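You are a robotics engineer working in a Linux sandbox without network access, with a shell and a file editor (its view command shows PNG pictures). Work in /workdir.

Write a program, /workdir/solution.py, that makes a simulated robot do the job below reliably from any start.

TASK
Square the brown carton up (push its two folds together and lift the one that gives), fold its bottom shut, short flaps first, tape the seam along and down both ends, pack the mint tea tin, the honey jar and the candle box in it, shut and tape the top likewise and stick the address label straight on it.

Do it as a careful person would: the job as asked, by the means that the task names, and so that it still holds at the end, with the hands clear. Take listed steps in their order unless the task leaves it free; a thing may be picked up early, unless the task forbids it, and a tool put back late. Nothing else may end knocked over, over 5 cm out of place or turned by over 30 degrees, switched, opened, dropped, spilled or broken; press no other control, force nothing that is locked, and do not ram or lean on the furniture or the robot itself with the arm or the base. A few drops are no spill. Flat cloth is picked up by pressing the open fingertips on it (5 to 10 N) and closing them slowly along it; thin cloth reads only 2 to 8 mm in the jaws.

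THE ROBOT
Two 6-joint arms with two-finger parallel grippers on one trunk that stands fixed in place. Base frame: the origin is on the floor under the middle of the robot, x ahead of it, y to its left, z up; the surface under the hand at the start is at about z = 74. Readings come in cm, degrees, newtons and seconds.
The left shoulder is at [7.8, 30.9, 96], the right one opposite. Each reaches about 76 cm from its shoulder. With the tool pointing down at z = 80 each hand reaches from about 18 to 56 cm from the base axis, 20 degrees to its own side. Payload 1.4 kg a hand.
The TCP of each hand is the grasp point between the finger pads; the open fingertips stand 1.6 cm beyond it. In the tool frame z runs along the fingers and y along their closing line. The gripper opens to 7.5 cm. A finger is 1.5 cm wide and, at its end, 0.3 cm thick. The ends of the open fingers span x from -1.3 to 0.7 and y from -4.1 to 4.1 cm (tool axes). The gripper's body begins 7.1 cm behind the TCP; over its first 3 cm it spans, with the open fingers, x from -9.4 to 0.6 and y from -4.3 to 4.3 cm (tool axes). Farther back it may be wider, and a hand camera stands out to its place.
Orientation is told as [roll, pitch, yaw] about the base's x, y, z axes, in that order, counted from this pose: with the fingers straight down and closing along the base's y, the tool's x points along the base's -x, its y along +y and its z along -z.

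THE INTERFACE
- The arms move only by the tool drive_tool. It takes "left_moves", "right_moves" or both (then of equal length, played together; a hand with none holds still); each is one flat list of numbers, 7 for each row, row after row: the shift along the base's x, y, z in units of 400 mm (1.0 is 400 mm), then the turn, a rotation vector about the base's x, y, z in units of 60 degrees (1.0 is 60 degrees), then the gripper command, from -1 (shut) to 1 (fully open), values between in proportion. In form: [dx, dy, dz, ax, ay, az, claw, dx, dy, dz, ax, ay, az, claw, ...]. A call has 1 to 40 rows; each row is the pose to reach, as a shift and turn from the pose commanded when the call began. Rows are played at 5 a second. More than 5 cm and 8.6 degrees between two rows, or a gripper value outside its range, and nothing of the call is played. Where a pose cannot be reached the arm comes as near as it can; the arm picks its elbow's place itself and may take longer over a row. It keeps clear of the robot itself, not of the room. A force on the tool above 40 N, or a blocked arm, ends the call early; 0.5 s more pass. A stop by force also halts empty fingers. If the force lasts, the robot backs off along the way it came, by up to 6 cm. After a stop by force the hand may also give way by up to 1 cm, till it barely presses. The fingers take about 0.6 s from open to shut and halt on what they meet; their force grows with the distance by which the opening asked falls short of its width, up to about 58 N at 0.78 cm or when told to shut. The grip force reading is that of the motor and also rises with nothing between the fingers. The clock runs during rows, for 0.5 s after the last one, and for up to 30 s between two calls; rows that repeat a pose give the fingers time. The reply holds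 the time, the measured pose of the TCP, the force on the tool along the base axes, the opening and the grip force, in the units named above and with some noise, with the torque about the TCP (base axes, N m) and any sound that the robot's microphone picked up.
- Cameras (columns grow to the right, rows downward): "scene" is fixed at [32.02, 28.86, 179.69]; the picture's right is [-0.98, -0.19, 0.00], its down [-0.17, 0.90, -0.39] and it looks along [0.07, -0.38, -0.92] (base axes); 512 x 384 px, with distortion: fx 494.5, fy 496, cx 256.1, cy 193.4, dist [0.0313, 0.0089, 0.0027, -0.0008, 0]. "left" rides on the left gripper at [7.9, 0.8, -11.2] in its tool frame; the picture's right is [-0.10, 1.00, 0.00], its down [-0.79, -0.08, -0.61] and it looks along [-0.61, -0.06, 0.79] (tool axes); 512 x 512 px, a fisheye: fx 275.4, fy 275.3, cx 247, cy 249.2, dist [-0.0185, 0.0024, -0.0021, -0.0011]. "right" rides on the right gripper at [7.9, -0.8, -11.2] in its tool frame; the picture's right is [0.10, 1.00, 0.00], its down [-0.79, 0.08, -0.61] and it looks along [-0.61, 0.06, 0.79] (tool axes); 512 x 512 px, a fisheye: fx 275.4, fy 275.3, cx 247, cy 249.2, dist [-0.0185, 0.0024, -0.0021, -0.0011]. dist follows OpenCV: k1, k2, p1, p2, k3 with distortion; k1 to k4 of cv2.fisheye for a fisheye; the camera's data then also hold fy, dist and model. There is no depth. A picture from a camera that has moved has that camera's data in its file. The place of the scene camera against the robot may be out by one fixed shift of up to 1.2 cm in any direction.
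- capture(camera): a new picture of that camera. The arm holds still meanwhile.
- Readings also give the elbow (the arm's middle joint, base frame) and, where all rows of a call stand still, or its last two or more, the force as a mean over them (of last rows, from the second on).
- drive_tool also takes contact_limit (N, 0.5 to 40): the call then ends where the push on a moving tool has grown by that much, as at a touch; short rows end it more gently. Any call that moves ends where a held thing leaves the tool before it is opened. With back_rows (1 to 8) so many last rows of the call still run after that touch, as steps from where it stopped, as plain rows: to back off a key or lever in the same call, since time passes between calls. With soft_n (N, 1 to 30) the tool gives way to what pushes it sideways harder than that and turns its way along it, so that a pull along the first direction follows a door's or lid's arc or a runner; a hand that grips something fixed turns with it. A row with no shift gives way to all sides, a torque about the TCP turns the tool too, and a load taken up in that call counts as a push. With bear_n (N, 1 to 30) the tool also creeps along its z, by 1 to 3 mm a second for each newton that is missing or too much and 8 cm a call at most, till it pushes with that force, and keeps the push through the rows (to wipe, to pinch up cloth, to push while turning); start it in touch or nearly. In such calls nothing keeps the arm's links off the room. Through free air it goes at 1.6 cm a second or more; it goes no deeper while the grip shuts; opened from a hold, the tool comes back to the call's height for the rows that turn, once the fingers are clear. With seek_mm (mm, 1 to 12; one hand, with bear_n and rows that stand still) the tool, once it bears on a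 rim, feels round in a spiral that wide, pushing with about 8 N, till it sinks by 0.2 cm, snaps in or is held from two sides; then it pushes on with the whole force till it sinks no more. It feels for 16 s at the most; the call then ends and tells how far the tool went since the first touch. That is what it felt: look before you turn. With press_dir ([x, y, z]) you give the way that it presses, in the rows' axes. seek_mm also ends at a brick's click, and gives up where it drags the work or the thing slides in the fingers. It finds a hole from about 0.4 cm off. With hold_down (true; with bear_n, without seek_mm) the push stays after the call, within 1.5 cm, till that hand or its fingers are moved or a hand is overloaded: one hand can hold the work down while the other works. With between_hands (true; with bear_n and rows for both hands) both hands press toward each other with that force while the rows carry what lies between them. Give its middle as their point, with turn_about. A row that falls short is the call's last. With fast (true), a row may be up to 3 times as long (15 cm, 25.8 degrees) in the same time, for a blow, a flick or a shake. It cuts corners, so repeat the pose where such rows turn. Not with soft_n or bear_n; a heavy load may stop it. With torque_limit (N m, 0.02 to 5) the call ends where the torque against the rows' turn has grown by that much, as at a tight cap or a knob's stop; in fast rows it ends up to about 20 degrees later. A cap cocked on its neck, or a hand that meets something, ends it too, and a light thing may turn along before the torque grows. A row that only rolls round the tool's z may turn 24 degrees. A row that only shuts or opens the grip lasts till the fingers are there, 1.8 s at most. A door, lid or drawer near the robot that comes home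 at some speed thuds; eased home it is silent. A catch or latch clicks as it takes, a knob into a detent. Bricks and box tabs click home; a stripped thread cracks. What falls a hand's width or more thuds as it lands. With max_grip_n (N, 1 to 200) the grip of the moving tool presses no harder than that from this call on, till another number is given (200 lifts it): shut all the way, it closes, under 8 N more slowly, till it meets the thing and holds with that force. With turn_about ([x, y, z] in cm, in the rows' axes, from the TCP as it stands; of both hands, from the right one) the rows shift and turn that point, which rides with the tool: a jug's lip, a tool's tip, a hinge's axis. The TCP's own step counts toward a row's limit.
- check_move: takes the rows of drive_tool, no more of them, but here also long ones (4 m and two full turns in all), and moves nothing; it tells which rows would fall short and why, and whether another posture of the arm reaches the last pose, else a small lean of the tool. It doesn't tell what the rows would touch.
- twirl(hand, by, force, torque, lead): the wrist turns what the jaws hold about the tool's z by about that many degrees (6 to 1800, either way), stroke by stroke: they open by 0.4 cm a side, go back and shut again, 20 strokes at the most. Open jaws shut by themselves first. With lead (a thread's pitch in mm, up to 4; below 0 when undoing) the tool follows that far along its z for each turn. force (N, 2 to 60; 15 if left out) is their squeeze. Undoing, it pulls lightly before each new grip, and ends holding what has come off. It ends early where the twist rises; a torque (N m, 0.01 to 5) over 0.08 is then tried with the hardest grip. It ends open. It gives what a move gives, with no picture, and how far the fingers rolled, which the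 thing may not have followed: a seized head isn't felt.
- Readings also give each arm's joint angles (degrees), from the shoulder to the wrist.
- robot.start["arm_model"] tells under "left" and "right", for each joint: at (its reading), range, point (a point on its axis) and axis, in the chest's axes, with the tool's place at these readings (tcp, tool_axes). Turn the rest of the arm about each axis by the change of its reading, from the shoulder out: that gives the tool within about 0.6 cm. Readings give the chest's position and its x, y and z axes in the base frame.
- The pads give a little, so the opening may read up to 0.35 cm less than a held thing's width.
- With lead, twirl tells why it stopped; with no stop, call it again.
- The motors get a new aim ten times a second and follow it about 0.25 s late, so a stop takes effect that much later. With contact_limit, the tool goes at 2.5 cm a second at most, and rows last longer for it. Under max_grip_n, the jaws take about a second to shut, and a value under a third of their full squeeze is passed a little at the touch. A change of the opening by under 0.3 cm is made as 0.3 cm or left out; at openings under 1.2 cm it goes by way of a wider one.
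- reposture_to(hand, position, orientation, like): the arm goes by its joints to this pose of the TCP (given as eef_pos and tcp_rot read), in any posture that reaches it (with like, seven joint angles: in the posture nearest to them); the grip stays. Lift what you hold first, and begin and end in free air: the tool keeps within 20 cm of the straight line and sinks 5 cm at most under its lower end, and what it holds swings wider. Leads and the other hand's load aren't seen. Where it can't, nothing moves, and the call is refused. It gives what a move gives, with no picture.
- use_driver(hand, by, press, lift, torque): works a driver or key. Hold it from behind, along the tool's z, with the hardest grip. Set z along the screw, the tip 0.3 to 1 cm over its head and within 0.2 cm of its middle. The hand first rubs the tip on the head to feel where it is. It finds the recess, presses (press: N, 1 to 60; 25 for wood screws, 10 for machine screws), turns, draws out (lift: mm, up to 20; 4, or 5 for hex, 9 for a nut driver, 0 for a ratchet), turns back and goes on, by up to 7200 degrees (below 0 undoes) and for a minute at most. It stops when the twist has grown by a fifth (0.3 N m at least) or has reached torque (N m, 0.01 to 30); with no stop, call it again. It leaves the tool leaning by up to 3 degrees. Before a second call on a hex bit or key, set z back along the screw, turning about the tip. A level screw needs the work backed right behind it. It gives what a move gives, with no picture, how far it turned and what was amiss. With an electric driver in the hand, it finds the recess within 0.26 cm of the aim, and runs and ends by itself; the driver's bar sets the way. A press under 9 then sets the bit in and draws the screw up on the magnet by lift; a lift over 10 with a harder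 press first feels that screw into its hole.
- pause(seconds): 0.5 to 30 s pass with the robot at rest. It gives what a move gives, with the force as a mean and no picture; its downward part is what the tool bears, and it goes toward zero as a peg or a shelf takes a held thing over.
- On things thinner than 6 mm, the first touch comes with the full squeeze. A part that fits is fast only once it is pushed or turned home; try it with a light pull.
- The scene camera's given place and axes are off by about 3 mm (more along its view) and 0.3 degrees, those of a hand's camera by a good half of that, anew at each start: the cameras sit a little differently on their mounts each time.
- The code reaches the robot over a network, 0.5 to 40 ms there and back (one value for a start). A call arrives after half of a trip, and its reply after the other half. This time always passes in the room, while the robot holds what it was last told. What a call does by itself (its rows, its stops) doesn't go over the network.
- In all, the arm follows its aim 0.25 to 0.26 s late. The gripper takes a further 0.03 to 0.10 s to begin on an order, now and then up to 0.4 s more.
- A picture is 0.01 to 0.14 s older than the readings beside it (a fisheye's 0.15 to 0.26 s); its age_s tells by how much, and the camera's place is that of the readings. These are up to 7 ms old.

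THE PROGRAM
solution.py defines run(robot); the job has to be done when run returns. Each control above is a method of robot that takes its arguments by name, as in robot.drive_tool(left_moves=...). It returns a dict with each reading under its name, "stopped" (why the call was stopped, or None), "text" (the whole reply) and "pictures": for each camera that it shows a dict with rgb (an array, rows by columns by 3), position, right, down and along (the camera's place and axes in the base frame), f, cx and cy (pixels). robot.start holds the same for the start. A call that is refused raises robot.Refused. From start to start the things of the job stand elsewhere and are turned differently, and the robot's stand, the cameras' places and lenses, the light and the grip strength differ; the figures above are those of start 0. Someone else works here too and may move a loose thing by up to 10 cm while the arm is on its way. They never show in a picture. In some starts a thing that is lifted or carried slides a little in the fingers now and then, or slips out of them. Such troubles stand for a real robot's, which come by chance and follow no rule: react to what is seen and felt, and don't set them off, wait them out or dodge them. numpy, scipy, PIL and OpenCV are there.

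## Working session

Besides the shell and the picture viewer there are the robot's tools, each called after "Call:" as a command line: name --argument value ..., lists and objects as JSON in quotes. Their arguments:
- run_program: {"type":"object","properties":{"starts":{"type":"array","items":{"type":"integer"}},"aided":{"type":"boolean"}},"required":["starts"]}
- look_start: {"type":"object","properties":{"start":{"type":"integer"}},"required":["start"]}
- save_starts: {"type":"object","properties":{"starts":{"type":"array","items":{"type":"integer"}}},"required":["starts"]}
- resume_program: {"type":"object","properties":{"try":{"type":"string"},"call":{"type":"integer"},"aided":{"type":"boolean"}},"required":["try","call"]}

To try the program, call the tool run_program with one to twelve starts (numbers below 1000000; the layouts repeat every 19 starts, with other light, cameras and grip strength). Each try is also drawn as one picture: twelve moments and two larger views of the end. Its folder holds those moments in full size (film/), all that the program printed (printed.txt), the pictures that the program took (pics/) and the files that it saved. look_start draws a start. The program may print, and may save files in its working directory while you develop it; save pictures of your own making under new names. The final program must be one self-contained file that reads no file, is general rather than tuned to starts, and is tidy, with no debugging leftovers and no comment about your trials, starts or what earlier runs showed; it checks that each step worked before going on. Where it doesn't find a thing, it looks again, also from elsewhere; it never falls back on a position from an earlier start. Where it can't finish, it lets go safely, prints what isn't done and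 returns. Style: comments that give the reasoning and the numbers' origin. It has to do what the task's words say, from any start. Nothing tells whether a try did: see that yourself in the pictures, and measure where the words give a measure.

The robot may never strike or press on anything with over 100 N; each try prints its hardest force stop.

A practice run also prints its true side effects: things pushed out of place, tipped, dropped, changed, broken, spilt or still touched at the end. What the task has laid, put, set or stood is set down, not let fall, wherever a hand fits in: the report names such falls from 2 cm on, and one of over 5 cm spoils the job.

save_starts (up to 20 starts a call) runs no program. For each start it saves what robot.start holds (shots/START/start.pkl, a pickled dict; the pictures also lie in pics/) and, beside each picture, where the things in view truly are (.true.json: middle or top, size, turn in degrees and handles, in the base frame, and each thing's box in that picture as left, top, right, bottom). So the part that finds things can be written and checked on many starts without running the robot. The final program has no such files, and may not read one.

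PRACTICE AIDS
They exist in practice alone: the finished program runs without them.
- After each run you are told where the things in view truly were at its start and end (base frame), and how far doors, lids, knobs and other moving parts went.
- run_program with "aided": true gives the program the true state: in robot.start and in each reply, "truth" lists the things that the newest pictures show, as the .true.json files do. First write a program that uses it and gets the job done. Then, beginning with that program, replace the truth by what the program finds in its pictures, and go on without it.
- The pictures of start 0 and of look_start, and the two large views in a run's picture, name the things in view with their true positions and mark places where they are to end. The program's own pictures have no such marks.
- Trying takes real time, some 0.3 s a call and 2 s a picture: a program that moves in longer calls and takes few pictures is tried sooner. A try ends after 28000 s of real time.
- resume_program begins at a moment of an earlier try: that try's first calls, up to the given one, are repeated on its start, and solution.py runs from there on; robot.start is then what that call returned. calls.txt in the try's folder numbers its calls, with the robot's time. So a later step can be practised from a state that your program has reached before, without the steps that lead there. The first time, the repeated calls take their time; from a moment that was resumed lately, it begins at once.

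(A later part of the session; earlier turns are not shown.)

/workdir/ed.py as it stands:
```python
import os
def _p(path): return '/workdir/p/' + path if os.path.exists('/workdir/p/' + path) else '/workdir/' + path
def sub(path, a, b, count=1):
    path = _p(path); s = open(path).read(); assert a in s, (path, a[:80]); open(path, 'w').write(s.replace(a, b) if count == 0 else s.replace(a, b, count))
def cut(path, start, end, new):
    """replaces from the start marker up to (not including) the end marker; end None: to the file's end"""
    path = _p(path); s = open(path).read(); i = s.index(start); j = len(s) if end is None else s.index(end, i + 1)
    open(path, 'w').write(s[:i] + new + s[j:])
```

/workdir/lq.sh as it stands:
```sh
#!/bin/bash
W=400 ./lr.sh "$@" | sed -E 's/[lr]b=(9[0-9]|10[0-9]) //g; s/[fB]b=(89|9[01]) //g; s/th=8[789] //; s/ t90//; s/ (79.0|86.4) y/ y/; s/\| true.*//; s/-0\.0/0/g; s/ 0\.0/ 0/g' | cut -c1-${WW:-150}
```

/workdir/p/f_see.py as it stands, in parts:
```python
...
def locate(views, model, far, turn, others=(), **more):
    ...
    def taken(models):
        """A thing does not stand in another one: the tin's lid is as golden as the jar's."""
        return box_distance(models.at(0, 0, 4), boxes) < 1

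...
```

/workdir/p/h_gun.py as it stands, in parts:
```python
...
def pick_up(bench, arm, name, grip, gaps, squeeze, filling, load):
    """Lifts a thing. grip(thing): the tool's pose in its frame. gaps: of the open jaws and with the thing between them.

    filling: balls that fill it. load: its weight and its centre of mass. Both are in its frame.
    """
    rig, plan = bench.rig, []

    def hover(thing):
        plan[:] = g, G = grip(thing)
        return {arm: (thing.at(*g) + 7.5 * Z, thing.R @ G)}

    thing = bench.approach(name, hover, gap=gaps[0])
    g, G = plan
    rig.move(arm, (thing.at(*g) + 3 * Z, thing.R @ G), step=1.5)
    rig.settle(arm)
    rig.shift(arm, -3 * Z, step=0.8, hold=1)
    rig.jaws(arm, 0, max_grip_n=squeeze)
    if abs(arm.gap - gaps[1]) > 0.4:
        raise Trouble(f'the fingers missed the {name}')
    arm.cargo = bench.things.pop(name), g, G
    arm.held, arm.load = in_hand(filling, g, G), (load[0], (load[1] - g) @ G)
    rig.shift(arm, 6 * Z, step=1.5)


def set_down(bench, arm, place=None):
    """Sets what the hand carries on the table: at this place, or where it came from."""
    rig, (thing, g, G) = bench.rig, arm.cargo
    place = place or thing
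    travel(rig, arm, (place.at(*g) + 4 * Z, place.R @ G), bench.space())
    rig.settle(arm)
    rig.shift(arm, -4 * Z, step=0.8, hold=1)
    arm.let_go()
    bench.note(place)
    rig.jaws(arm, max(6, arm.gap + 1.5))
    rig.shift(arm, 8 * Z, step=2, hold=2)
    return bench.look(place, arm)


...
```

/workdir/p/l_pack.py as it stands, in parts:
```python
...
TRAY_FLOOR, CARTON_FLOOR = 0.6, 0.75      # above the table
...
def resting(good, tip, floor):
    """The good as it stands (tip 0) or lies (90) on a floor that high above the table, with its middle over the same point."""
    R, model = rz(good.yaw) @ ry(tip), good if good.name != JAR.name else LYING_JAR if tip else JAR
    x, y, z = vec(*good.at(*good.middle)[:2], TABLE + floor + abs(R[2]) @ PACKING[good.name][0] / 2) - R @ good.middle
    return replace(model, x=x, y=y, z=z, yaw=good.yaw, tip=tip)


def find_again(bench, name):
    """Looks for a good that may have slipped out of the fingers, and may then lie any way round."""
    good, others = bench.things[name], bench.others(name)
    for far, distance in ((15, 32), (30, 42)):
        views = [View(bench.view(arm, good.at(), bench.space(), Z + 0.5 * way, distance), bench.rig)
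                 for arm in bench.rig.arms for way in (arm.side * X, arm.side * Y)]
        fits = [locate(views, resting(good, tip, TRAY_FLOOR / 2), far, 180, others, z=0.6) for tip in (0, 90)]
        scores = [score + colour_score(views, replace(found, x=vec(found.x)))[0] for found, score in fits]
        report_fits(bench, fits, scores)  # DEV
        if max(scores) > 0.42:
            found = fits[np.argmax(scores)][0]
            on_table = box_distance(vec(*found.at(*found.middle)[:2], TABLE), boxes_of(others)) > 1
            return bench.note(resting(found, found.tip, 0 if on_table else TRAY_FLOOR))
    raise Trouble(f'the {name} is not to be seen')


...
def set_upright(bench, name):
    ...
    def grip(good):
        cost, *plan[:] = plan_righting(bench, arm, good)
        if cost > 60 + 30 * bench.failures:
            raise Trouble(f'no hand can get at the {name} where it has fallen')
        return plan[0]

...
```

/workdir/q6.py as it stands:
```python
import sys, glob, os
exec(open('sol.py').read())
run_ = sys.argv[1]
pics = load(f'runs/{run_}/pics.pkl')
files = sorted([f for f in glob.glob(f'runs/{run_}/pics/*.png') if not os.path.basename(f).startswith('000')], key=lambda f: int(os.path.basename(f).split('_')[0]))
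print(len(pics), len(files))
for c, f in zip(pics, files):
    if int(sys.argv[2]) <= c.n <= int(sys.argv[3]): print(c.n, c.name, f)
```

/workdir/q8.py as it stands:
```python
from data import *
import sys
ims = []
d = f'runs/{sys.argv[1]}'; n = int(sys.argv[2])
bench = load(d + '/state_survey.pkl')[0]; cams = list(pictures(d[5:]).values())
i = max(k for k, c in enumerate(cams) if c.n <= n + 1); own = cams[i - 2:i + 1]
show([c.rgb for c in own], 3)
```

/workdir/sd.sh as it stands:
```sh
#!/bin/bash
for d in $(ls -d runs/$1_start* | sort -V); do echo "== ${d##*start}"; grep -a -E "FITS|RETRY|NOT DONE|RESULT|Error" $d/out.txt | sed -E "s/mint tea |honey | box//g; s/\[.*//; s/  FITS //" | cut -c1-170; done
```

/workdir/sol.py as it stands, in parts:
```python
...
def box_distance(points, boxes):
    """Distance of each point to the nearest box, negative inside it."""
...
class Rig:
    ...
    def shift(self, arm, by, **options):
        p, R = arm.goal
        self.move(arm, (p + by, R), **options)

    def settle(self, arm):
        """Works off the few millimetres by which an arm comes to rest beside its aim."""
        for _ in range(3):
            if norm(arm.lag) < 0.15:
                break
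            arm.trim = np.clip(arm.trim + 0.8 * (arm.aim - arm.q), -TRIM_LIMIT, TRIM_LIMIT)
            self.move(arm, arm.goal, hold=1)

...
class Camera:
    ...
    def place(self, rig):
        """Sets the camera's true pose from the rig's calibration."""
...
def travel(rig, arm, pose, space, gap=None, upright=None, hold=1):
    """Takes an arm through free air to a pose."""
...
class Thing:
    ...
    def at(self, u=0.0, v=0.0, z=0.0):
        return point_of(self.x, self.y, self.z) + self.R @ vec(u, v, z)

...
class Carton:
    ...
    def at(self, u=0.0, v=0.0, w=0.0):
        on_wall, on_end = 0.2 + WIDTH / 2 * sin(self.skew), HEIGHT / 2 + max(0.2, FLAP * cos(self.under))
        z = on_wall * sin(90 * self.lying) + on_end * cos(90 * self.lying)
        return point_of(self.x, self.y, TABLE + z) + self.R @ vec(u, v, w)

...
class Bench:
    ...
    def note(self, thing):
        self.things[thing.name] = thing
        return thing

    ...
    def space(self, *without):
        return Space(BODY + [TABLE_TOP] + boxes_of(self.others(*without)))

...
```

```bash
cd /workdir && ./sd.sh 143
```

```text
== 2
jar | tip 0 22.6 15.9 78.4 y1 e0.49 c0.12 | tip 90 21.7 16.1 76.6 y-19 e0.30 c0.18 | TRUE 22.1 15.9 78.3 y-17 t163 <165>
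  !! RETRY the fingers missed the jar 
jar | tip 0 22.6 15.7 78.3 y1 e0.50 c0.12 | tip 90 21.7 14.6 76.5 y-51 e0.30 c0.16 | TRUE 22.2 15.8 78.3 y-15 t164 <205>
  !! RETRY the fingers missed the jar 
jar | tip 0 22.7 15.6 78.4 y1 e0.59 c0.12 | tip 90 22.0 14.7 76.9 y-55 e0.29 c0.18 | TRUE 22.4 15.6 78.3 y-13 t165 <245>
  !! RETRY the fingers missed the jar 
jar | tip 0 22.7 15.6 78.4 y1 e0.60 c0.10 | tip 90 22.0 14.6 77.1 y-59 e0.30 c0.15 | TRUE 22.4 15.6 78.3 y-13 t165 <281>
  !! RETRY the fingers missed the jar 
jar | tip 0 22.8 15.4 78.4 y1 e0.55 c0.11 | tip 90 22.3 15.7 77.4 y180 e0.28 c0.12 | TRUE 22.5 15.5 78.3 y-12 t166 <321>
  !! RETRY the fingers missed the jar 
NOT DONE jar the fingers missed the jar
RESULT jar 22.6 15.4 78.3 166
tin | tip 0 20.7 -2.5 77.0 y-58 e0.51 c0.15 | tip 90 20.0 -3.0 77.0 y33 e0.51 c0.07 | TRUE 20.3 -3.0 77.0 y160 t94 <401>
  !! RETRY the fingers missed the tin 
tin | tip 0 20.0 -2.8 76.9 y-237 e0.42 c0.16 | tip 90 20.0 -3.0 77.0 y-147 e0.52 c0.21 | TRUE 20.3 -3.0 77.0 y160 t94 <451>
RESULT tin 30.7 6.6 78.0 0
candle | tip 0 25.1 21.2 77.5 y-179 e0.43 c0.38 | tip 90 23.5 21.5 78.1 y-4 e0.15 c0.31 | TRUE 25.5 21.7 77.6 y-180 t12 <601>
  !! RETRY the left arm cannot reach 
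candle | tip 0 25.0 20.4 77.7 y-360 e0.45 c0.40 | tip 90 26.9 20.5 78.0 y-83 e0.14 c0.35 | TRUE 25.4 21.0 77.5 y179 t13 <655>
  !! RETRY stopped in row 3 (left hand): the force on the tool passed its limit at 48 N (the readings are from after the stop); the commanded pose is now the measured one
candle | tip 0 24.9 20.3 77.7 y-539 e0.42 c0.39 | tip 90 25.2 20.3 79.1 y-556 e0.12 c0.32 | TRUE 25.3 20.9 77.5 y179 t13 <689>
  !! RETRY stopped in row 2 (left hand): the force on the tool passed its limit at 43 N (the readings are from after the stop); the commanded pose is now the measured one
candle | tip 0 24.9 20.3 77.7 y-720 e0.46 c0.42 | tip 90 22.9 20.3 78.1 y-542 e0.20 c0.33 | TRUE 25.3 20.9 77.5 y179 t13 <721>
  !! RETRY stopped in row 2 (left hand): the force on the tool passed its limit at 43 N (the readings are from after the stop); the commanded pose is now the measured one
candle | tip 0 24.9 20.3 77.6 y-900 e0.42 c0.39 | tip 90 27.3 20.1 78.5 y-807 e0.12 c0.35 | TRUE 25.3 20.8 77.5 y179 t13 <753>
  !! RETRY stopped in row 2 (left hand): the force on the tool passed its limit at 41 N (the readings are from after the stop); the commanded pose is now the measured one
NOT DONE candle stopped in row 2 (left hand): the force on the tool passed its limit at 41 N (the readings are from after the stop); the commanded pose is now the measure
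RESULT candle 25.3 20.8 77.5 13
NOT DONE jar the fingers missed the jar
RESULT jar 22.9 14.9 78.2 168
== 3
jar | tip 0 29.8 10.2 76.8 y0 e0.21 c0.07 | tip 90 29.1 10.7 77.3 y71 e0.50 c0.16 | TRUE 29.3 10.8 77.1 y160 t90 <165>
  !! RETRY no hand can get at the jar where it has fallen 
jar | tip 0 28.8 9.8 76.6 y71 e0.30 c0.06 | tip 90 29.0 10.7 77.5 y72 e0.56 c0.17 | TRUE 29.3 10.8 77.1 y160 t90 <183>
RESULT jar 31.3 10.5 77.8 0
tin | tip 0 34.7 0.3 77.5 y-176 e0.39 c0.09 | tip 90 34.7 0.7 77.4 y93 e0.47 c0.17 | TRUE 34.9 0.5 77.8 y-85 t102 <301>
RESULT tin 28.4 2.7 78.4 10
candle | tip 0 29.5 17.8 77.3 y-172 e0.74 c0.23 | tip 90 27.7 17.3 78.4 y-176 e0.19 c0.22 | TRUE 29.7 17.9 77.1 y-173 t0 <413>
  !! RETRY the left arm cannot reach 
candle | tip 0 30.2 17.5 77.3 y-352 e0.67 c0.25 | tip 90 28.3 17.2 79.5 y-172 e0.26 c0.25 | TRUE 30.4 17.6 77.1 y-173 t0 <465>
RESULT candle 30.1 17.2 77.1 0
jar | tip 0 34.1 8.8 78.0 y189 e0.72 c0.27 | tip 90 33.9 9.3 77.0 y95 e0.37 c0.08 | TRUE 34.2 8.8 77.8 y-97 t0 <545>
  !! RETRY the left arm cannot reach 
jar | tip 0 34.4 8.5 78.0 y189 e0.68 c0.30 | tip 90 34.3 9.4 76.8 y268 e0.35 c0.09 | TRUE 34.5 8.6 77.8 y-97 t0 <601>
  !! RETRY the left arm cannot reach 
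jar | tip 0 34.2 8.3 78.0 y189 e0.65 c0.29 | tip 90 34.2 9.2 76.8 y266 e0.36 c0.09 | TRUE 34.3 8.4 77.8 y-96 t0 <657>
  !! RETRY the left arm cannot reach 
jar | tip 0 34.4 8.3 78.1 y189 e0.72 c0.28 | tip 90 34.1 8.9 77.0 y93 e0.33 c0.08 | TRUE 34.5 8.3 77.8 y-96 t0 <711>
  !! RETRY the left arm cannot reach 
jar | tip 0 34.4 7.9 78.0 y189 e0.68 c0.27 | tip 90 34.2 8.6 76.9 y269 e0.34 c0.09 | TRUE 34.5 7.9 77.8 y-95 t0 <767>
  !! RETRY the left arm cannot reach 
NOT DONE jar the left arm cannot reach 
RESULT jar 34.3 7.6 78.1 8
== 5
jar | tip 0 35.8 24.8 76.6 y0 e0.27 c0.04 | tip 90 34.5 24.6 77.4 y-160 e0.41 c0.14 | TRUE 34.5 24.5 77.1 y110 t90 <179>
  !! RETRY no hand can get at the jar where it has fallen 
jar | tip 0 35.6 24.9 76.6 y-160 e0.33 c0.10 | tip 90 34.4 24.5 77.2 y-163 e0.38 c0.18 | TRUE 34.5 24.5 77.1 y110 t90 <197>
  !! RETRY no hand can get at the jar where it has fallen 
jar | tip 0 31.7 23.3 77.2 y-163 e0.19 c0.05 | tip 90 34.4 24.6 77.0 y-163 e0.40 c0.17 | TRUE 34.5 24.5 77.1 y110 t90 <215>
  !! RETRY no hand can get at the jar where it has fallen 
jar | tip 0 35.6 17.6 76.7 y-163 e0.00 c0.19 | tip 90 34.5 24.5 77.1 y-162 e0.41 c0.15 | TRUE 34.5 24.5 77.1 y110 t90 <233>
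  !! RETRY the left arm cannot reach 
jar | tip 0 35.6 24.9 76.6 y-169 e0.26 c0.05 | tip 90 34.4 24.6 77.0 y-164 e0.41 c0.15 | TRUE 34.5 24.5 77.1 y110 t90 <257>
  !! RETRY left hand would fall short: row 1, 2 (row 1: the arm would meet the robot's body; short by 1.8 cm and 5.0 degrees; no clear posture reaches the last pose from 
NOT DONE jar left hand would fall short: row 1, 2 (row 1: the arm would meet the robot's body; short by 1.8 cm and 5.0 degrees; no clear posture reaches the last pose fro
RESULT jar 34.5 24.5 77.1 90
tin | tip 0 49.2 16.9 78.0 y111 e0.34 c0.11 | tip 90 48.7 17.2 77.3 y91 e0.35 c0.07 | TRUE 48.9 16.4 77.4 y103 t180 <338>
RESULT tin 48.9 16.4 77.4 180
candle | tip 0 49.1 29.4 77.0 y-35 e0.46 c0.19 | tip 90 47.1 30.4 79.0 y141 e0.15 c0.17 | TRUE 49.0 29.2 77.3 y144 t10 <422>
RESULT candle 38.5 33.6 77.1 0
NOT DONE jar the left arm cannot reach 
RESULT jar 34.5 24.5 77.1 90
== 10
jar | tip 0 32.0 -4.5 77.3 y1 e0.11 c0.09 | tip 90 37.8 9.3 77.1 y91 e0.34 c0.20 | TRUE 38.2 8.7 77.8 y-162 t180 <165>
  !! RETRY no hand can get at the jar where it has fallen 
jar | tip 0 38.3 8.7 78.0 y73 e0.72 c0.16 | tip 90 37.8 9.4 77.6 y97 e0.34 c0.12 | TRUE 38.2 8.7 77.8 y-162 t180 <187>
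RESULT jar 38.5 5.8 77.8 180
NOT DONE tin stopped in row 4 (left hand): the held thing left the tool; the commanded pose is now the measured one
RESULT tin 31.6 5.2 78.0 0
candle | tip 0 41.1 1.7 77.2 y-270 e0.16 c0.30 | tip 90 41.4 2.3 79.1 y-88 e0.49 c0.42 | TRUE 41.3 2.4 79.1 y123 t90 <309>
RESULT candle 43.9 8.2 77.5 175
jar | tip 0 36.5 4.9 76.7 y2 e0.20 c0.14 | tip 90 36.7 5.1 76.4 y-164 e0.50 c0.23 | TRUE 36.9 5.3 77.1 y108 t90 <427>
  !! RETRY no hand can get at the jar where it has fallen 
jar | tip 0 36.2 5.1 76.6 y-164 e0.25 c0.15 | tip 90 36.7 5.1 76.6 y-343 e0.47 c0.25 | TRUE 36.9 5.3 77.1 y108 t90 <445>
  !! RETRY no hand can get at the jar where it has fallen 
jar | tip 0 36.0 4.9 76.7 y-343 e0.27 c0.17 | tip 90 36.9 5.3 76.9 y-343 e0.53 c0.23 | TRUE 36.9 5.3 77.1 y108 t90 <463>
  !! RETRY stopped in row 4 (left hand): the held thing left the tool; the commanded pose is now the measured one 
jar | tip 0 35.7 6.0 76.7 y-342 e0.28 c0.09 | tip 90 36.6 6.3 77.2 y-341 e0.55 c0.20 | TRUE 36.6 6.3 77.1 y109 t90 <501>
RESULT jar 37.9 8.1 77.8 0
== 14
jar | tip 0 31.4 10.4 76.6 y-0 e0.30 c0.10 | tip 90 31.6 11.4 77.5 y53 e0.58 c0.16 | TRUE 31.7 11.4 77.1 y144 t90 <165>
  !! RETRY no hand can get at the jar where it has fallen 
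jar | tip 0 31.3 10.7 76.6 y53 e0.29 c0.10 | tip 90 31.7 11.4 77.3 y54 e0.52 c0.19 | TRUE 31.7 11.4 77.1 y144 t90 <183>
  !! RETRY the fingers missed the jar 
jar | tip 0 27.8 9.8 76.7 y74 e0.25 c0.16 | tip 90 27.6 10.8 76.1 y-112 e0.00 c0.17 | TRUE 28.1 10.7 77.1 y160 t90 <253>
jar | tip 0 27.4 10.0 76.7 y74 e0.26 c0.15 | tip 90 28.0 10.7 77.3 y70 e0.46 c0.20 | TRUE 28.1 10.7 77.1 y160 t90 <265>
  !! RETRY stopped in row 4 (left hand): the held thing left the tool; the commanded pose is now the measured one 
jar | tip 0 29.4 9.4 76.8 y72 e0.30 c0.12 | tip 90 29.5 10.3 77.5 y74 e0.54 c0.18 | TRUE 29.8 10.2 77.1 y165 t90 <301>
RESULT jar 26.5 11.4 77.8 0
tin | tip 0 28.0 6.3 78.2 y1 e0.62 c0.17 | tip 90 26.8 6.2 77.7 y-177 e0.31 c0.07 | TRUE 28.1 6.3 78.0 y90 t0 <375>
RESULT tin 27.4 4.2 78.0 0
candle | tip 0 37.0 14.7 77.6 y-195 e0.50 c0.22 | tip 90 37.5 15.2 78.8 y-21 e0.17 c0.21 | TRUE 37.0 14.8 77.9 y165 t4 <471>
  !! RETRY the left arm cannot reach 
  !! RETRY there is no room for the left arm 
  !! RETRY there is no room for the left arm 
  !! RETRY there is no room for the left arm 
  !! RETRY there is no room for the left arm 
NOT DONE candle there is no room for the left arm
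    except Trouble as t: print('NOT DONE', good.name, t); withdraw(bench)
== 18
jar | tip 0 30.0 18.4 77.0 y0 e0.24 c0.10 | tip 90 28.9 18.1 76.1 y126 e0.00 c0.09 | TRUE 29.1 18.3 77.1 y41 t90 <181>
jar | tip 0 29.7 17.2 76.6 y0 e0.32 c0.10 | tip 90 29.1 18.4 77.0 y129 e0.41 c0.18 | TRUE 29.1 18.3 77.1 y41 t90 <193>
  !! RETRY no hand can get at the jar where it has fallen 
jar | tip 0 30.4 18.0 76.8 y129 e0.27 c0.09 | tip 90 28.9 18.2 76.6 y129 e0.47 c0.14 | TRUE 29.1 18.3 77.1 y41 t90 <211>
  !! RETRY no hand can get at the jar where it has fallen 
jar | tip 0 29.5 17.0 76.6 y129 e0.30 c0.09 | tip 90 28.9 18.1 76.5 y128 e0.43 c0.12 | TRUE 29.1 18.3 77.1 y41 t90 <229>
  !! RETRY no hand can get at the jar where it has fallen 
jar | tip 0 28.3 17.7 76.6 y128 e0.34 c0.05 | tip 90 28.9 18.1 76.3 y129 e0.00 c0.11 | TRUE 29.1 18.3 77.1 y41 t90 <247>
jar | tip 0 29.9 17.4 76.7 y128 e0.32 c0.15 | tip 90 29.2 18.4 76.7 y131 e0.43 c0.20 | TRUE 29.1 18.3 77.1 y41 t90 <259>
  !! RETRY no hand can get at the jar where it has fallen 
jar | tip 0 28.4 17.7 76.6 y131 e0.33 c0.05 | tip 90 28.9 18.2 76.5 y-51 e0.39 c0.07 | TRUE 29.1 18.3 77.1 y41 t90 <277>
  !! RETRY the jar does not stay where it is 
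NOT DONE jar the jar does not stay where it is
RESULT jar 29.1 18.3 77.1 90
tin | tip 0 31.4 24.4 77.2 y-107 e0.43 c0.05 | tip 90 31.3 24.8 77.5 y-195 e0.42 c0.14 | TRUE 31.3 25.0 77.5 y-107 t87 <357>
RESULT tin 34.0 22.9 78.0 0
candle | tip 0 32.4 11.0 77.1 y-176 e0.74 c0.26 | tip 90 34.4 11.0 78.1 y5 e0.27 c0.26 | TRUE 32.4 10.9 77.1 y3 t0 <477>
  !! RETRY the left arm cannot reach 
candle | tip 0 32.9 10.7 77.2 y-355 e0.70 c0.27 | tip 90 29.9 10.7 78.3 y3 e0.17 c0.21 | TRUE 32.9 10.5 77.1 y3 t0 <531>
RESULT candle 31.7 9.5 77.1 0
NOT DONE jar the left arm cannot reach 
RESULT jar 28.5 17.8 77.1 90
```

```bash
cd /workdir && f() { awk -v a=$3 -v b=$4 '/^\[[0-9]+\]/{n=substr($1,2)+0} n>=a && n<=b' runs/$1_start$2/out.txt | grep -av FITS | sed -E 's/\| .*t0//; s/-0\.0/0/g' | cut -c1-130; }; f 143 2 166 188; echo; f 143 2 656 672; echo; f 143 14 184 236; echo; f 143 14 266 284; grep -a "right honey" runs/143_start18/out.txt | head -4;  grep -a "right honey" runs/143_start5/out.txt | head -4
```

```text
[167] r 28.2 -45.0 103.3 e 0 0.1 -0.1 F 3 -1 2 
[169] l 22.6 15.9 86.5 e 0.1 0.1 0 F 3 0 1 
  LOOK honey jar 22.7 16.0 0.6  moved 0.1 0.1 0.0 score 0.48 err 0.8 0.2 0.0 0
[173] l 22.7 16.0 82.0 e -0.3 0.2 -0.1 F 0 -1 2 
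[175] l 22.7 16.1 82.0 e 0 0.2 -0.2 F -2 -0 1 
[177] l 22.7 16.1 82.0 e 0 0.2 -0.2 F -0 -1 0 
[179] l 22.7 16.1 82.0 e 0 0.1 -0.2 F -0 -2 -0 
[181] l 22.7 16.1 79.0 e 0.3 -0.1 0.3 F 0 0 2 
[183] l 22.7 16.1 79.0 e 0.1 0 0.2 F -0 -0 3 gap 5.4 
  !! RETRY the fingers missed the honey jar ['<lambda>', 'recover', 'take', 'take_good', 'pick_up']
[185] l 22.7 16.1 79.0 e -0.1 0.1 -0.2 F -1 -0 2 
[187] l 23.3 16.0 82.8 e 0.4 -0.2 0.1 F -0 0 -3 

[657] r 28.2 -45.0 103.3 e -0.2 0.1 0.2 F 2 -1 3 
[659] l 25.0 20.4 85.1 e 0.0 0 0.1 F 4 -1 0 
  LOOK candle box 24.3 20.5 -361.9  moved -0.7 0.0 -1.5 score 0.54 err -0.9 -0.5 0.0 -0.9
[663] l 24.3 20.5 80.6 e -0.2 0.3 1.1 F 2 1 13 
[665] l 24.3 20.5 80.6 e -0.2 0.2 1.0 F 2 4 23 
[667] l 24.3 20.5 80.6 e -0.4 0.3 0.8 F 3 5 30 
[669] l 24.3 20.5 80.6 e -0.4 0.2 0.7 F 2 8 35 
[671] l 24.2 20.5 81.7 e 0.0 0 0.0 F 1 2 6  !! stopped in row 3 (left hand): the force on the tool passed its limit at 48 N (the r
  !! RETRY stopped in row 3 (left hand): the force on the tool passed its limit at 48 N (the readings are from after the stop); th

[185] r 27.6 -45.4 103.8 e -0.1 0.1 0.1 F 3 -2 2 
  right honey jar left tip 90 > 90 yaw 54 > 70 lean 20 1 cost 80
[187] l 30.2 15.4 85.1 e -0.1 0.1 0.0 F -4 2 0 
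[189] l 31.7 11.4 84.6 e 0.1 0 0.1 F -4 2 -0 
  LOOK honey jar 29.4 8.1 54.0  moved 0.0 -0.2 0.1 score 0.65 err 0.0 -0.2 0.0 0.0
[193] l 31.7 11.2 80.1 e -0.3 0.3 0.0 F 1 1 1 
[195] l 31.7 11.2 80.1 e 0.1 0.0 -0.1 F -1 1 2 
[197] l 31.7 11.2 77.1 e 0.2 -0.1 0 F 0 0 2 
[199] l 31.6 11.2 77.1 e 0.1 0 -0.1 F -2 2 2 gap 4.95 
[201] l 31.6 11.2 83.1 e 0.5 -0.1 -0.1 F 0 1 -4 gap 4.95 
[203] l 26.5 11.2 81.1 e -0.1 0.0 0 F 1 1 0 gap 4.95 
[205] l 26.4 11.2 77.1 e -0.1 0.0 0.1 F -0 1 0 gap 4.95 
[207] l 26.4 11.2 77.1 e -0.1 0.1 0 F -0 0 2 
[209] l 26.4 11.2 85.1 e 0.2 0 0.1 F 1 2 -3 
  LOOK honey jar 24.8 7.7 66.3  moved -0.3 0.1 -3.7 score 0.61 err -0.2 -0.1 0.0 0
  right honey jar left tip 90 > 0 yaw 66 > 250 lean 30 0 cost 57
  right honey jar right tip 90 > 90 yaw 66 > 340 lean -5 0 cost 197
[213] r 27.6 -45.4 103.8 e -0.1 0.1 0.0 F 2 -1 2 
  right honey jar left tip 90 > 0 yaw 66 > 250 lean 30 0 cost 57
[215] l 25.4 11.1 84.7 e -0.2 0.0 0 F -0 -0 2 
[217] l 26.4 11.2 84.6 e -0.1 0 0 F -1 -0 3 
  LOOK honey jar 25.5 7.6 74.1  moved 0.6 -0.1 7.8 score 0.72 err 0 0 0.0 0.0
[221] l 26.5 11.3 80.1 e -0.6 0.1 0 F -2 -0 3 
[223] l 26.5 11.3 80.1 e 0.2 -0.1 0 F -0 -2 3 
[225] l 26.5 11.3 80.1 e 0.2 -0.1 0 F -1 -0 2 
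[227] l 26.5 11.3 80.1 e 0.2 -0.1 0.0 F -1 -1 2 
[229] l 26.5 11.3 77.1 e 0.2 -0.1 1.3 F -5 2 20 
[231] l 26.5 11.3 77.1 e 0.8 -0.5 1.4 F -3 2 17 gap 4.49 
  !! RETRY the fingers missed the honey jar ['<lambda>', 'recover', 'set_upright', 'take_good', 'pick_up']
[233] l 26.5 11.3 77.1 e 1.3 -0.6 1.4 F 3 2 14 
[235] l 27.9 11.3 82.4 e 0.3 -0.2 0.1 F -0 -1 -3 

[267] r 27.6 -45.4 103.8 e -0.1 -0.1 0.1 F -0 1 -3 
  right honey jar left tip 90 > 0 yaw 70 > 170 lean 60 1 cost 66
[269] l 26.9 14.2 86.4 e -0.1 0.0 0.1 F -0 1 2 
[271] l 28.0 10.7 84.6 e -0.1 0.0 0 F -0 1 2 
  LOOK honey jar 26.7 6.4 71.4  moved 0 -0.8 1.6 score 0.60 err -0.2 -0.7 0.0 0.0
[275] l 27.9 10.0 80.1 e -0.2 0.1 0.1 F 0 2 2 
[277] l 27.9 10.0 80.1 e 0.0 -0.1 -0.1 F 1 0 2 
[279] l 27.9 10.0 77.1 e -0.2 -0.2 0.4 F 0 -0 4 
[281] l 27.9 10.0 77.1 e -0.3 -0.4 0.3 F -1 1 3 gap 4.99 
[283] l 28.3 9.5 83.8 e 0.0 0 0.0 F 0 0 -0 gap 2.61  !! stopped in row 4 (left hand): the held thing left the tool; the commanded 
  !! RETRY stopped in row 4 (left hand): the held thing left the tool; the commanded pose is now the measured one ['<lambda>', 're
  right honey jar left tip 90 > 90 yaw 129 > 100 lean 0 1 cost 148
  right honey jar right tip 90 > 90 yaw 129 > 260 lean 20 1 cost 3429
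  right honey jar left tip 90 > 90 yaw 129 > 100 lean 0 1 cost 148
  right honey jar left tip 90 > 90 yaw 129 > 100 lean 0 1 cost 142
  right honey jar left tip 90 > 0 yaw -160 > 270 lean 65 1 cost 156
  right honey jar right tip 90 > 0 yaw -160 > 70 lean 40 0 cost 3376
  right honey jar left tip 90 > 0 yaw -160 > 270 lean 65 1 cost 156
  right honey jar left tip 90 > 0 yaw -163 > 260 lean 60 1 cost 176
```

```bash
cd /workdir && cat > /tmp/e.py <<'EOF'
from ed import *
sub('f_see.py', 'box_distance(models.at(0, 0, 4), boxes) < 1', 'box_distance(models.at(0, 0, 4), boxes) < 0.7')
sub('l_pack.py', 'resting(good, tip, TRAY_FLOOR / 2), far, 180, others, z=0.6)', 'resting(good, tip, TRAY_FLOOR), far, 180, others, z=0.6)')
sub('l_pack.py', '''            return bench.note(resting(found, found.tip, 0 if on_table else TRAY_FLOOR))
''', '''            # It lies no lower than the floor that it is on, but may lie higher on the tray's rim.
            return bench.note(replace(found, z=max(found.z, resting(found, found.tip, 0 if on_table else TRAY_FLOOR).z)))
''')
sub('l_pack.py', 'if cost > 60 + 30 * bench.failures:', 'if cost > 60 + 50 * bench.failures:')
sub('h_gun.py', 'if abs(arm.gap - gaps[1]) > 0.4:', 'if abs(arm.gap - gaps[1]) > 0.2 + gaps[1] / 10:')
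sub('h_gun.py', '''    travel(rig, arm, (place.at(*g) + 4 * Z, place.R @ G), bench.space())
    rig.settle(arm)
''', '''    travel(rig, arm, (place.at(*g) + 7.5 * Z, place.R @ G), bench.space())
    rig.shift(arm, -3.5 * Z, step=1.5)
    rig.settle(arm)
''')
EOF
PYTHONPATH=. python3 /tmp/e.py; ./lq.sh 141 3040 1425 1500; cat p/m_label.py
```

```text
[1426] l 48.1 18.9 81.5 e 0.4 0.3 0.1 | Bt=90 rt=99 lt=90 ft=90 43.8 -14.5 y-55
  LOOK label 55.7 16.4 -17.9  moved -0.5 0 -0.2 score 0.59 err 1.9 -0.6 0 -0.9
[1430] l 48.1 18.8 81.5 e 0.3 0.2 0.2 | Bt=90 rt=99 lt=90 ft=90 43.8 -14.5 y-55
[1432] l 48.1 18.8 81.5 e 0.3 0.1 0.1 | Bt=90 rt=99 lt=90 ft=90 43.8 -14.5 y-55
[1434] l 48.1 18.8 81.5 e 0.2 0 0.1 | Bt=90 rt=99 lt=90 ft=90 43.8 -14.5 y-55
[1436] l 48.1 18.8 81.5 e 0 0 0 | Bt=90 rt=99 lt=90 ft=90 43.8 -14.5 y-55
[1438] l 49.7 18.3 81.5 e -0.5 0 -0.2 | Bt=90 rt=99 lt=90 ft=90 43.8 -14.5 y-55
[1440] l 51.4 17.8 81.5 e -0.1 0 0.1 | Bt=90 rt=99 lt=90 ft=90 43.8 -14.5 y-55
[1442] l 51.4 17.8 81.5 e 0 0 0 gap 0.74 | Bt=90 rt=99 lt=90 ft=90 43.8 -14.5 y-55
[1444] l 41.6 20.7 86.9 e 0 0 0 | Bt=90 rt=99 lt=90 ft=90 43.8 -14.5 y-55 !! stopped in row 13 (left hand): the held thing left the tool; the commande
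  !! RETRY stopped in row 13 (left hand): the held thing left the tool; the commanded pose is now the measured one ['lay_label', 'move', 'follow', 'pl
[1446] l 28.4 45.0 103.5 e 0.3 0.2 0.3 | Bt=90 rt=99 ft=90 lt=90 43.8 -14.5 y-55
[1448] r 27.4 -45.9 104.0 e 0 -0.1 0 | Bt=90 rt=99 ft=90 lt=90 43.8 -14.5 y-55
[1450] l 40.0 -6.0 97.2 e -0.1 -0.2 -0.2 | lt=90 ft=90 Bt=90 rt=99 43.8 -14.5 y-55
[1453] r 33.5 -33.7 95.1 e -0.2 -0.1 -0.1 | lt=90 Bt=90 rt=99 ft=90 43.8 -14.5 y-55
  LOOK carton 37.3 -18.9 -54.5 skew 91 moved 0.1 0 0.3 score 0.39 err -0.2 0.3 0 0.5
[1457] l 28.4 45.0 103.5 e 0.1 -0.1 0 | Bt=90 rt=99 ft=90 lt=90 43.8 -14.5 y-55
[1459] r 27.4 -45.9 104.0 e 0 -0.1 0.2 | Bt=90 rt=99 ft=90 lt=90 43.8 -14.5 y-55
  label left [-7.6  0.8 22.7] 2
  label right [18.6  0.3 11.3] 2304
[1461] l 44.9 20.0 81.1 e 0 0 0 | Bt=90 rt=99 lt=90 ft=90 43.8 -14.5 y-55 !! stopped in row 21 (left hand): the force on the tool passed its limit at 
  !! RETRY stopped in row 21 (left hand): the force on the tool passed its limit at 42 N (the readings are from after the stop); the commanded pose is
[1463] l 28.4 45.0 103.5 e 0.1 0.2 0.2 | Bt=90 rt=99 ft=90 lt=90 43.8 -14.5 y-55 !! None stops so far: 1, the hardest at 42 N
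[1465] r 27.4 -45.9 104.0 e 0 0 0 | Bt=90 rt=99 ft=90 lt=90 43.8 -14.5 y-55 !! None stops so far: 1, the hardest at 42 N
[1467] l 40.9 -5.7 96.6 e -0.2 0.2 -0.3 | lt=90 ft=90 Bt=90 rt=99 43.8 -14.5 y-55 !! None stops so far: 1, the hardest at 42 N
[1470] r 33.9 -32.7 95.8 e 0 0 -0.1 | Bt=90 lt=90 rt=99 ft=90 43.8 -14.5 y-55 !! None stops so far: 1, the hardest at 42 N
  LOOK carton 37.3 -18.9 -54.7 skew 91 moved 0 0 -0.2 score 0.42 err -0.2 0.4 0 0.3
[1474] l 28.4 45.0 103.5 e 0 0.1 -0.2 | Bt=90 rt=99 ft=90 lt=90 43.8 -14.5 y-55 !! None stops so far: 1, the hardest at 42 N
[1476] r 27.4 -45.9 104.0 e 0 0 0.2 | Bt=90 rt=99 ft=90 lt=90 43.8 -14.5 y-55 !! None stops so far: 1, the hardest at 42 N
  label left [-8.2  1.  22.7] 2
  label right [18.9  0.4 12. ] 2303
[1478] l 47.6 19.0 81.5 e 0.8 0.3 1.6 | Bt=90 rt=99 lt=90 ft=90 43.8 -14.5 y-55 !! None stops so far: 1, the hardest at 42 N
  LOOK label 49.6 19.7 -15.4  moved -6.0 3.3 2.5 score 0.70 err 0.3 0 0 -3.4
  label left [-11.3   0.2  28.4] 9
  label right [19.2 -0.5  8. ] 2979
[1482] l 41.4 22.0 81.5 e -0.1 0.2 -0.3 | Bt=90 rt=99 lt=90 ft=90 43.8 -14.5 y-55 !! None stops so far: 1, the hardest at 42 N
  LOOK label 50.6 19.5 -12.0  moved 1.0 -0.2 3.3 score 0.61 err 1.4 -0.2 0 0
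[1486] l 42.8 21.1 81.5 e -0.1 0.2 -0.2 | Bt=90 rt=99 lt=90 ft=90 43.8 -14.5 y-55 !! None stops so far: 1, the hardest at 42 N
[1488] l 42.8 21.1 81.5 e 0.4 0.2 0.2 | Bt=90 rt=99 lt=90 ft=90 43.8 -14.5 y-55 !! None stops so far: 1, the hardest at 42 N
[1490] l 42.8 21.1 81.5 e 0.4 0.2 0.2 | Bt=90 rt=99 lt=90 ft=90 43.8 -14.5 y-55 !! None stops so far: 1, the hardest at 42 N
[1492] l 42.8 21.1 81.5 e 0.2 0.2 0 | Bt=90 rt=99 lt=90 ft=90 43.8 -14.5 y-55 !! None stops so far: 1, the hardest at 42 N
[1494] l 44.5 20.8 81.5 e -0.4 0 -0.2 | Bt=90 rt=99 lt=90 ft=90 43.8 -14.5 y-55 !! None stops so far: 1, the hardest at 42 N
[1496] l 46.2 20.4 81.5 e -0.8 -0.2 -0.5 | Bt=90 rt=99 lt=90 ft=90 43.8 -14.5 y-55 !! None stops so far: 1, the hardest at 42 N
[1498] l 46.2 20.4 81.5 e -0.9 -0.4 0 gap 1.06 | Bt=90 rt=99 lt=90 ft=90 43.8 -14.5 y-55 !! None stops so far: 1, the hardest at 42 N
[1500] l 36.4 22.5 87.5 e 0.6 0.1 0.5 | Bt=90 rt=99 lt=90 ft=90 43.8 -14.5 y-55 !! None stops so far: 1, the hardest at 42 N
# ---------------------------------------------------------------- the label

LABEL_LENGTH, LABEL_HEIGHT = 11.4, 7.5


def label_pose(point, yaw, pitch, x):
    """The fingertips at this point, one above and one under a label that runs along yaw. x: turn in its plane, and a half turn."""
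    return tip_at(point, rz(yaw) @ ry(pitch) @ rz(x[..., 0]) @ rx(180 * (x[..., 1] > 0)) @ frame(X, Y))


def lay_label(bench):
    """Peels the label off by its free end, and rolls it onto the top from the far end on."""
    rig, carton, plan, reach = bench.rig, bench.look(bench.carton, *bench.rig.arms, aim=True), [], LABEL_LENGTH - 1.4

    def laying(yaw, angle, x):
        """The label hangs about 12 degrees below the fingers' line. It lies on the near flap, as the leaflet shows it."""
        end = carton.at(0, -2.8, TOP) + rz(yaw) @ X * LABEL_LENGTH / 2
        return label_pose(end + rz(yaw) @ ry(angle) @ X * -reach, yaw, 36, x)

    def taking(label, x, back=0, up=0):
        return label_pose(label.at(1.2 - LABEL_LENGTH / 2 - back, 0, LABEL_HEIGHT + up), label.yaw, x[..., 2], x)

    def hover(label):
        options = []
        for arm, yaw in ((bench.left, carton.yaw), (bench.right, carton.yaw + 180)):
            space = bench.space(LABEL.name, 'carton').plus(work=label.boxes() + carton.boxes()).beside(rig.other(arm))

            def cost(x):
                total = (x[:, 0] / 25) ** 2 + ((x[:, 2] - 12) / 8) ** 2 + 3 * (arm is bench.right)
                for pose in (taking(label, x), taking(label, x, 4), taking(label, x, 10, 6), laying(yaw, 48, x), laying(yaw, 9, x)):
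                    total = posture_cost(arm, *pose, 1.5, space, total, room=1, keep=100)
                return total

            x, least = search(cost, (-45, -1, 8), (45, 1, 32), 400, 2)
            cost(x[None]); print('  label', arm.name, x, '%.0f' % least)  # DEV
            options.append((least, arm, yaw, x))
        plan[:] = least, arm, yaw, x = min(options, key=lambda option: option[0])
        if least > 100:
            raise Trouble('no hand can bring the label to the carton')
        return {arm: taking(label, x, 4)}

    for arm in rig.arms:
        park(rig, arm, bench.space())
    label = bench.approach(LABEL.name, hover, gap=2.2)
    _, arm, yaw, x = plan
    rig.move(arm, taking(label, x, 3.5))
    rig.settle(arm)
    rig.move(arm, taking(label, x), step=0.6, steer=[arm])
    rig.jaws(arm, 0, max_grip_n=15)
    rig.move(arm, taking(label, x, 3, 1.5), taking(label, x, 10, 6))
    # The label's far end, hanging down.
    p, R = laying(yaw, 48, x)
    arm.held = balls((carton.at(0, -2.8, TOP) + grid([LABEL_LENGTH / 2], [-3, 3], [0]) @ rz(-yaw) - p) @ R, 1)
    travel(rig, arm, raised((p, R), 4), bench.space())
    rig.settle(arm)
    rig.move(arm, *[laying(yaw, angle, x) for angle in np.linspace(48, 4.5, 12)], step=0.7)
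    arm.let_go()
    rig.jaws(arm, 1.2)
    for back, up in ((1.5, 0.3), (2.5, 0.5), (3, 4)):
        rig.shift(arm, rz(yaw) @ vec(-back, 0, up))
    x, y, z = carton.at(0, -2.8, TOP)
    bench.note(replace(STUCK_LABEL, x=x, y=y, z=z, yaw=yaw))


def press_label(bench):
    """Presses the label down from the end that was laid first; the open fingers bear on both its halves at once."""
    rig, carton, label, spots = bench.rig, bench.carton, bench.things[STUCK_LABEL.name], np.linspace(4.4, -4.4, 5)

    def pose(x, u):
        """x: the hand's lean along the label, and a half turn about the fingers."""
        return tip_at(label.at(u), carton.R @ ry(x[..., 0]) @ rz(180 * (x[..., 1] > 0)) @ DOWN)

    def cost(arm, x):
        space, total = bench.space('carton').plus(work=carton.boxes()), (x[:, 0] / 25) ** 2
        for u, up in grid(spots[::4], (0, 4)):
            total = posture_cost(arm, *raised(pose(x, u), up), 3.5, space, total, keep=60)
        return total

    arm, x = best_hand(rig.arms, cost, (-50, -1), (50, 1), 'press the label down')
    park(rig, rig.other(arm), bench.space())
    label = bench.look(label, arm, aim=True)
    travel(rig, arm, raised(pose(x, spots[0]), 3), bench.space(), gap=3.5)
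    # The push grows slowly, so that the fingers land softly even where the top lies a little lower than it is taken to.
    pushes = (0, 0.7, 1.5, 2.5, 4, 6, 8, 10, 10, 10, 10, 4)
    for touch in (pose(x, u) for u in spots):
        rig.move(arm, raised(touch, 1.5), *[(*touch, -Z * push) for push in pushes], raised(touch, 1.5))
    rig.shift(arm, 4 * Z)
    label = bench.look(label, arm, aim=True)
    u, v, _ = (label.at() - carton.at()) @ carton.R
    if abs(wrap(label.yaw - carton.yaw, 180)) > 8 or abs(u) > 5 or abs(v) > 4.2:
        raise Trouble('the label does not lie straight on the top')
```

```bash
cd /workdir && for r in 131 138 141; do for d in runs/${r}_start*; do echo -n "${d##*/} "; awk '/^MARK tape2/{p=1} /^MARK label/{p=0} p' $d/out.txt | grep -a -E "LOOK label|gap|label (left|right).* [0-9]{1,2}$" | sed -E 's/.*moved (\S+ \S+).*err (\S+ ?\S*).*/mv \1 e \2;/; s/.* (gap \S+).*/\1/; s/.*label (l|r)[a-z]+ (.*\]).*/\1\2/' | head -5 | tr '\n' ' '; grep -a -o "lab \S* \S*" $d/out.txt | head -1 | tr '\n' ' '; echo; done; done; python3 q6.py 141_start3040 1425 1430
```

```text
131_start1998 l[ 8.3 -0.4 21.4] mv 0.3 0.0 e ?; 
131_start1999 l[-0.7 -0.6 12. ] mv -0.2 -0.0 e ?; 
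131_start2000 l[-0.1 -0.8 12. ] r[-18.9  -0.8  10.1] mv -0.6 -0.2 e ?; 
131_start2001 l[-13.2  -0.2  23.2] mv -0.2 -0.1 e ?; 
131_start2002 l[20.2 -0.4 25.3] mv -0.3 0.0 e ?; 
131_start2004 l[15.  -0.4 27.2] mv -0.3 -0.2 e ?; 
131_start2008 l[ 8.5 -0.6 17.4] mv -0.2 -0.0 e ?; 
131_start2009 
138_start3020 l[ 8.1 -0.3 23.4] mv -0.0 0.1 e -0.1 0.1; lab -0.1 0.0 
138_start3024 l[ 8.4 -0.4 21.2] mv -0.0 0.0 e -0.0 -0.0; lab -0.0 -0.0 
138_start3026 l[-0.3 -0.5 11.8] r[-18.6  -0.2   9.9] mv -0.1 0.0 e -0.2 -0.0; lab -0.0 -0.0 
138_start3028 l[12.7 -0.2 27.5] mv 0.3 -0.2 e 0.3 -0.1; lab 0.0 0.1 
138_start3030 l[11.6 -0.3 26.7] mv -0.3 -0.1 e -0.2 -0.0; lab 0.1 0.1 
138_start3034 l[ 8.5 -0.7 17.6] mv -0.2 0.0 e -0.2 0.0; lab -0.0 0.0 
138_start3038 l[ 0.5 -0.8 11.8] r[-14.   -0.6   9.3] mv 0.0 -0.0 e -0.1 -0.0; lab -0.1 -0.0 
138_start3058 lab 0.0 -0.2 
141_start3040 l[-8.5  0.9 24.6] mv 2.4 -0.6 e 2.4 -0.7; l[-8.3  0.6 22.8] mv -0.5 0.0 e 1.9 -0.6; gap 0.74 lab 0.1 -0.1 
141_start3041 lab 0.0 0.2 
141_start3042 l[ 4.8 -1.  26. ] mv -0.0 0.0 e -0.0 0.1; lab 0.0 0.0 
141_start3048 l[19.9 -0.8 25.2] mv -0.2 -0.1 e -0.2 -0.1; lab -0.1 0.0 
141_start3052 l[24.8 -0.8 11.3] mv -0.2 0.2 e -0.2 0.0; lab -0.0 -0.2 
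141_start3056 l[ 3.8 -0.9 31.8] mv 0.2 -0.1 e 0.0 -0.1; lab -0.1 0.0 
141_start3058 l[ 8.3 -0.7 23. ] mv -0.2 0.1 e -0.2 0.1; lab -0.0 0.0 
141_start3077 l[ 7.3 -0.6 23.6] mv -0.0 -0.1 e -0.0 -0.2; lab 0.0 -0.0 
166 166
1427 left runs/141_start3040/pics/1474_left.png
1428 scene runs/141_start3040/pics/1475_scene.png
```

```bash
cd /workdir && python3 q8.py 141_start3040 1427
```

```text
(no output)
```

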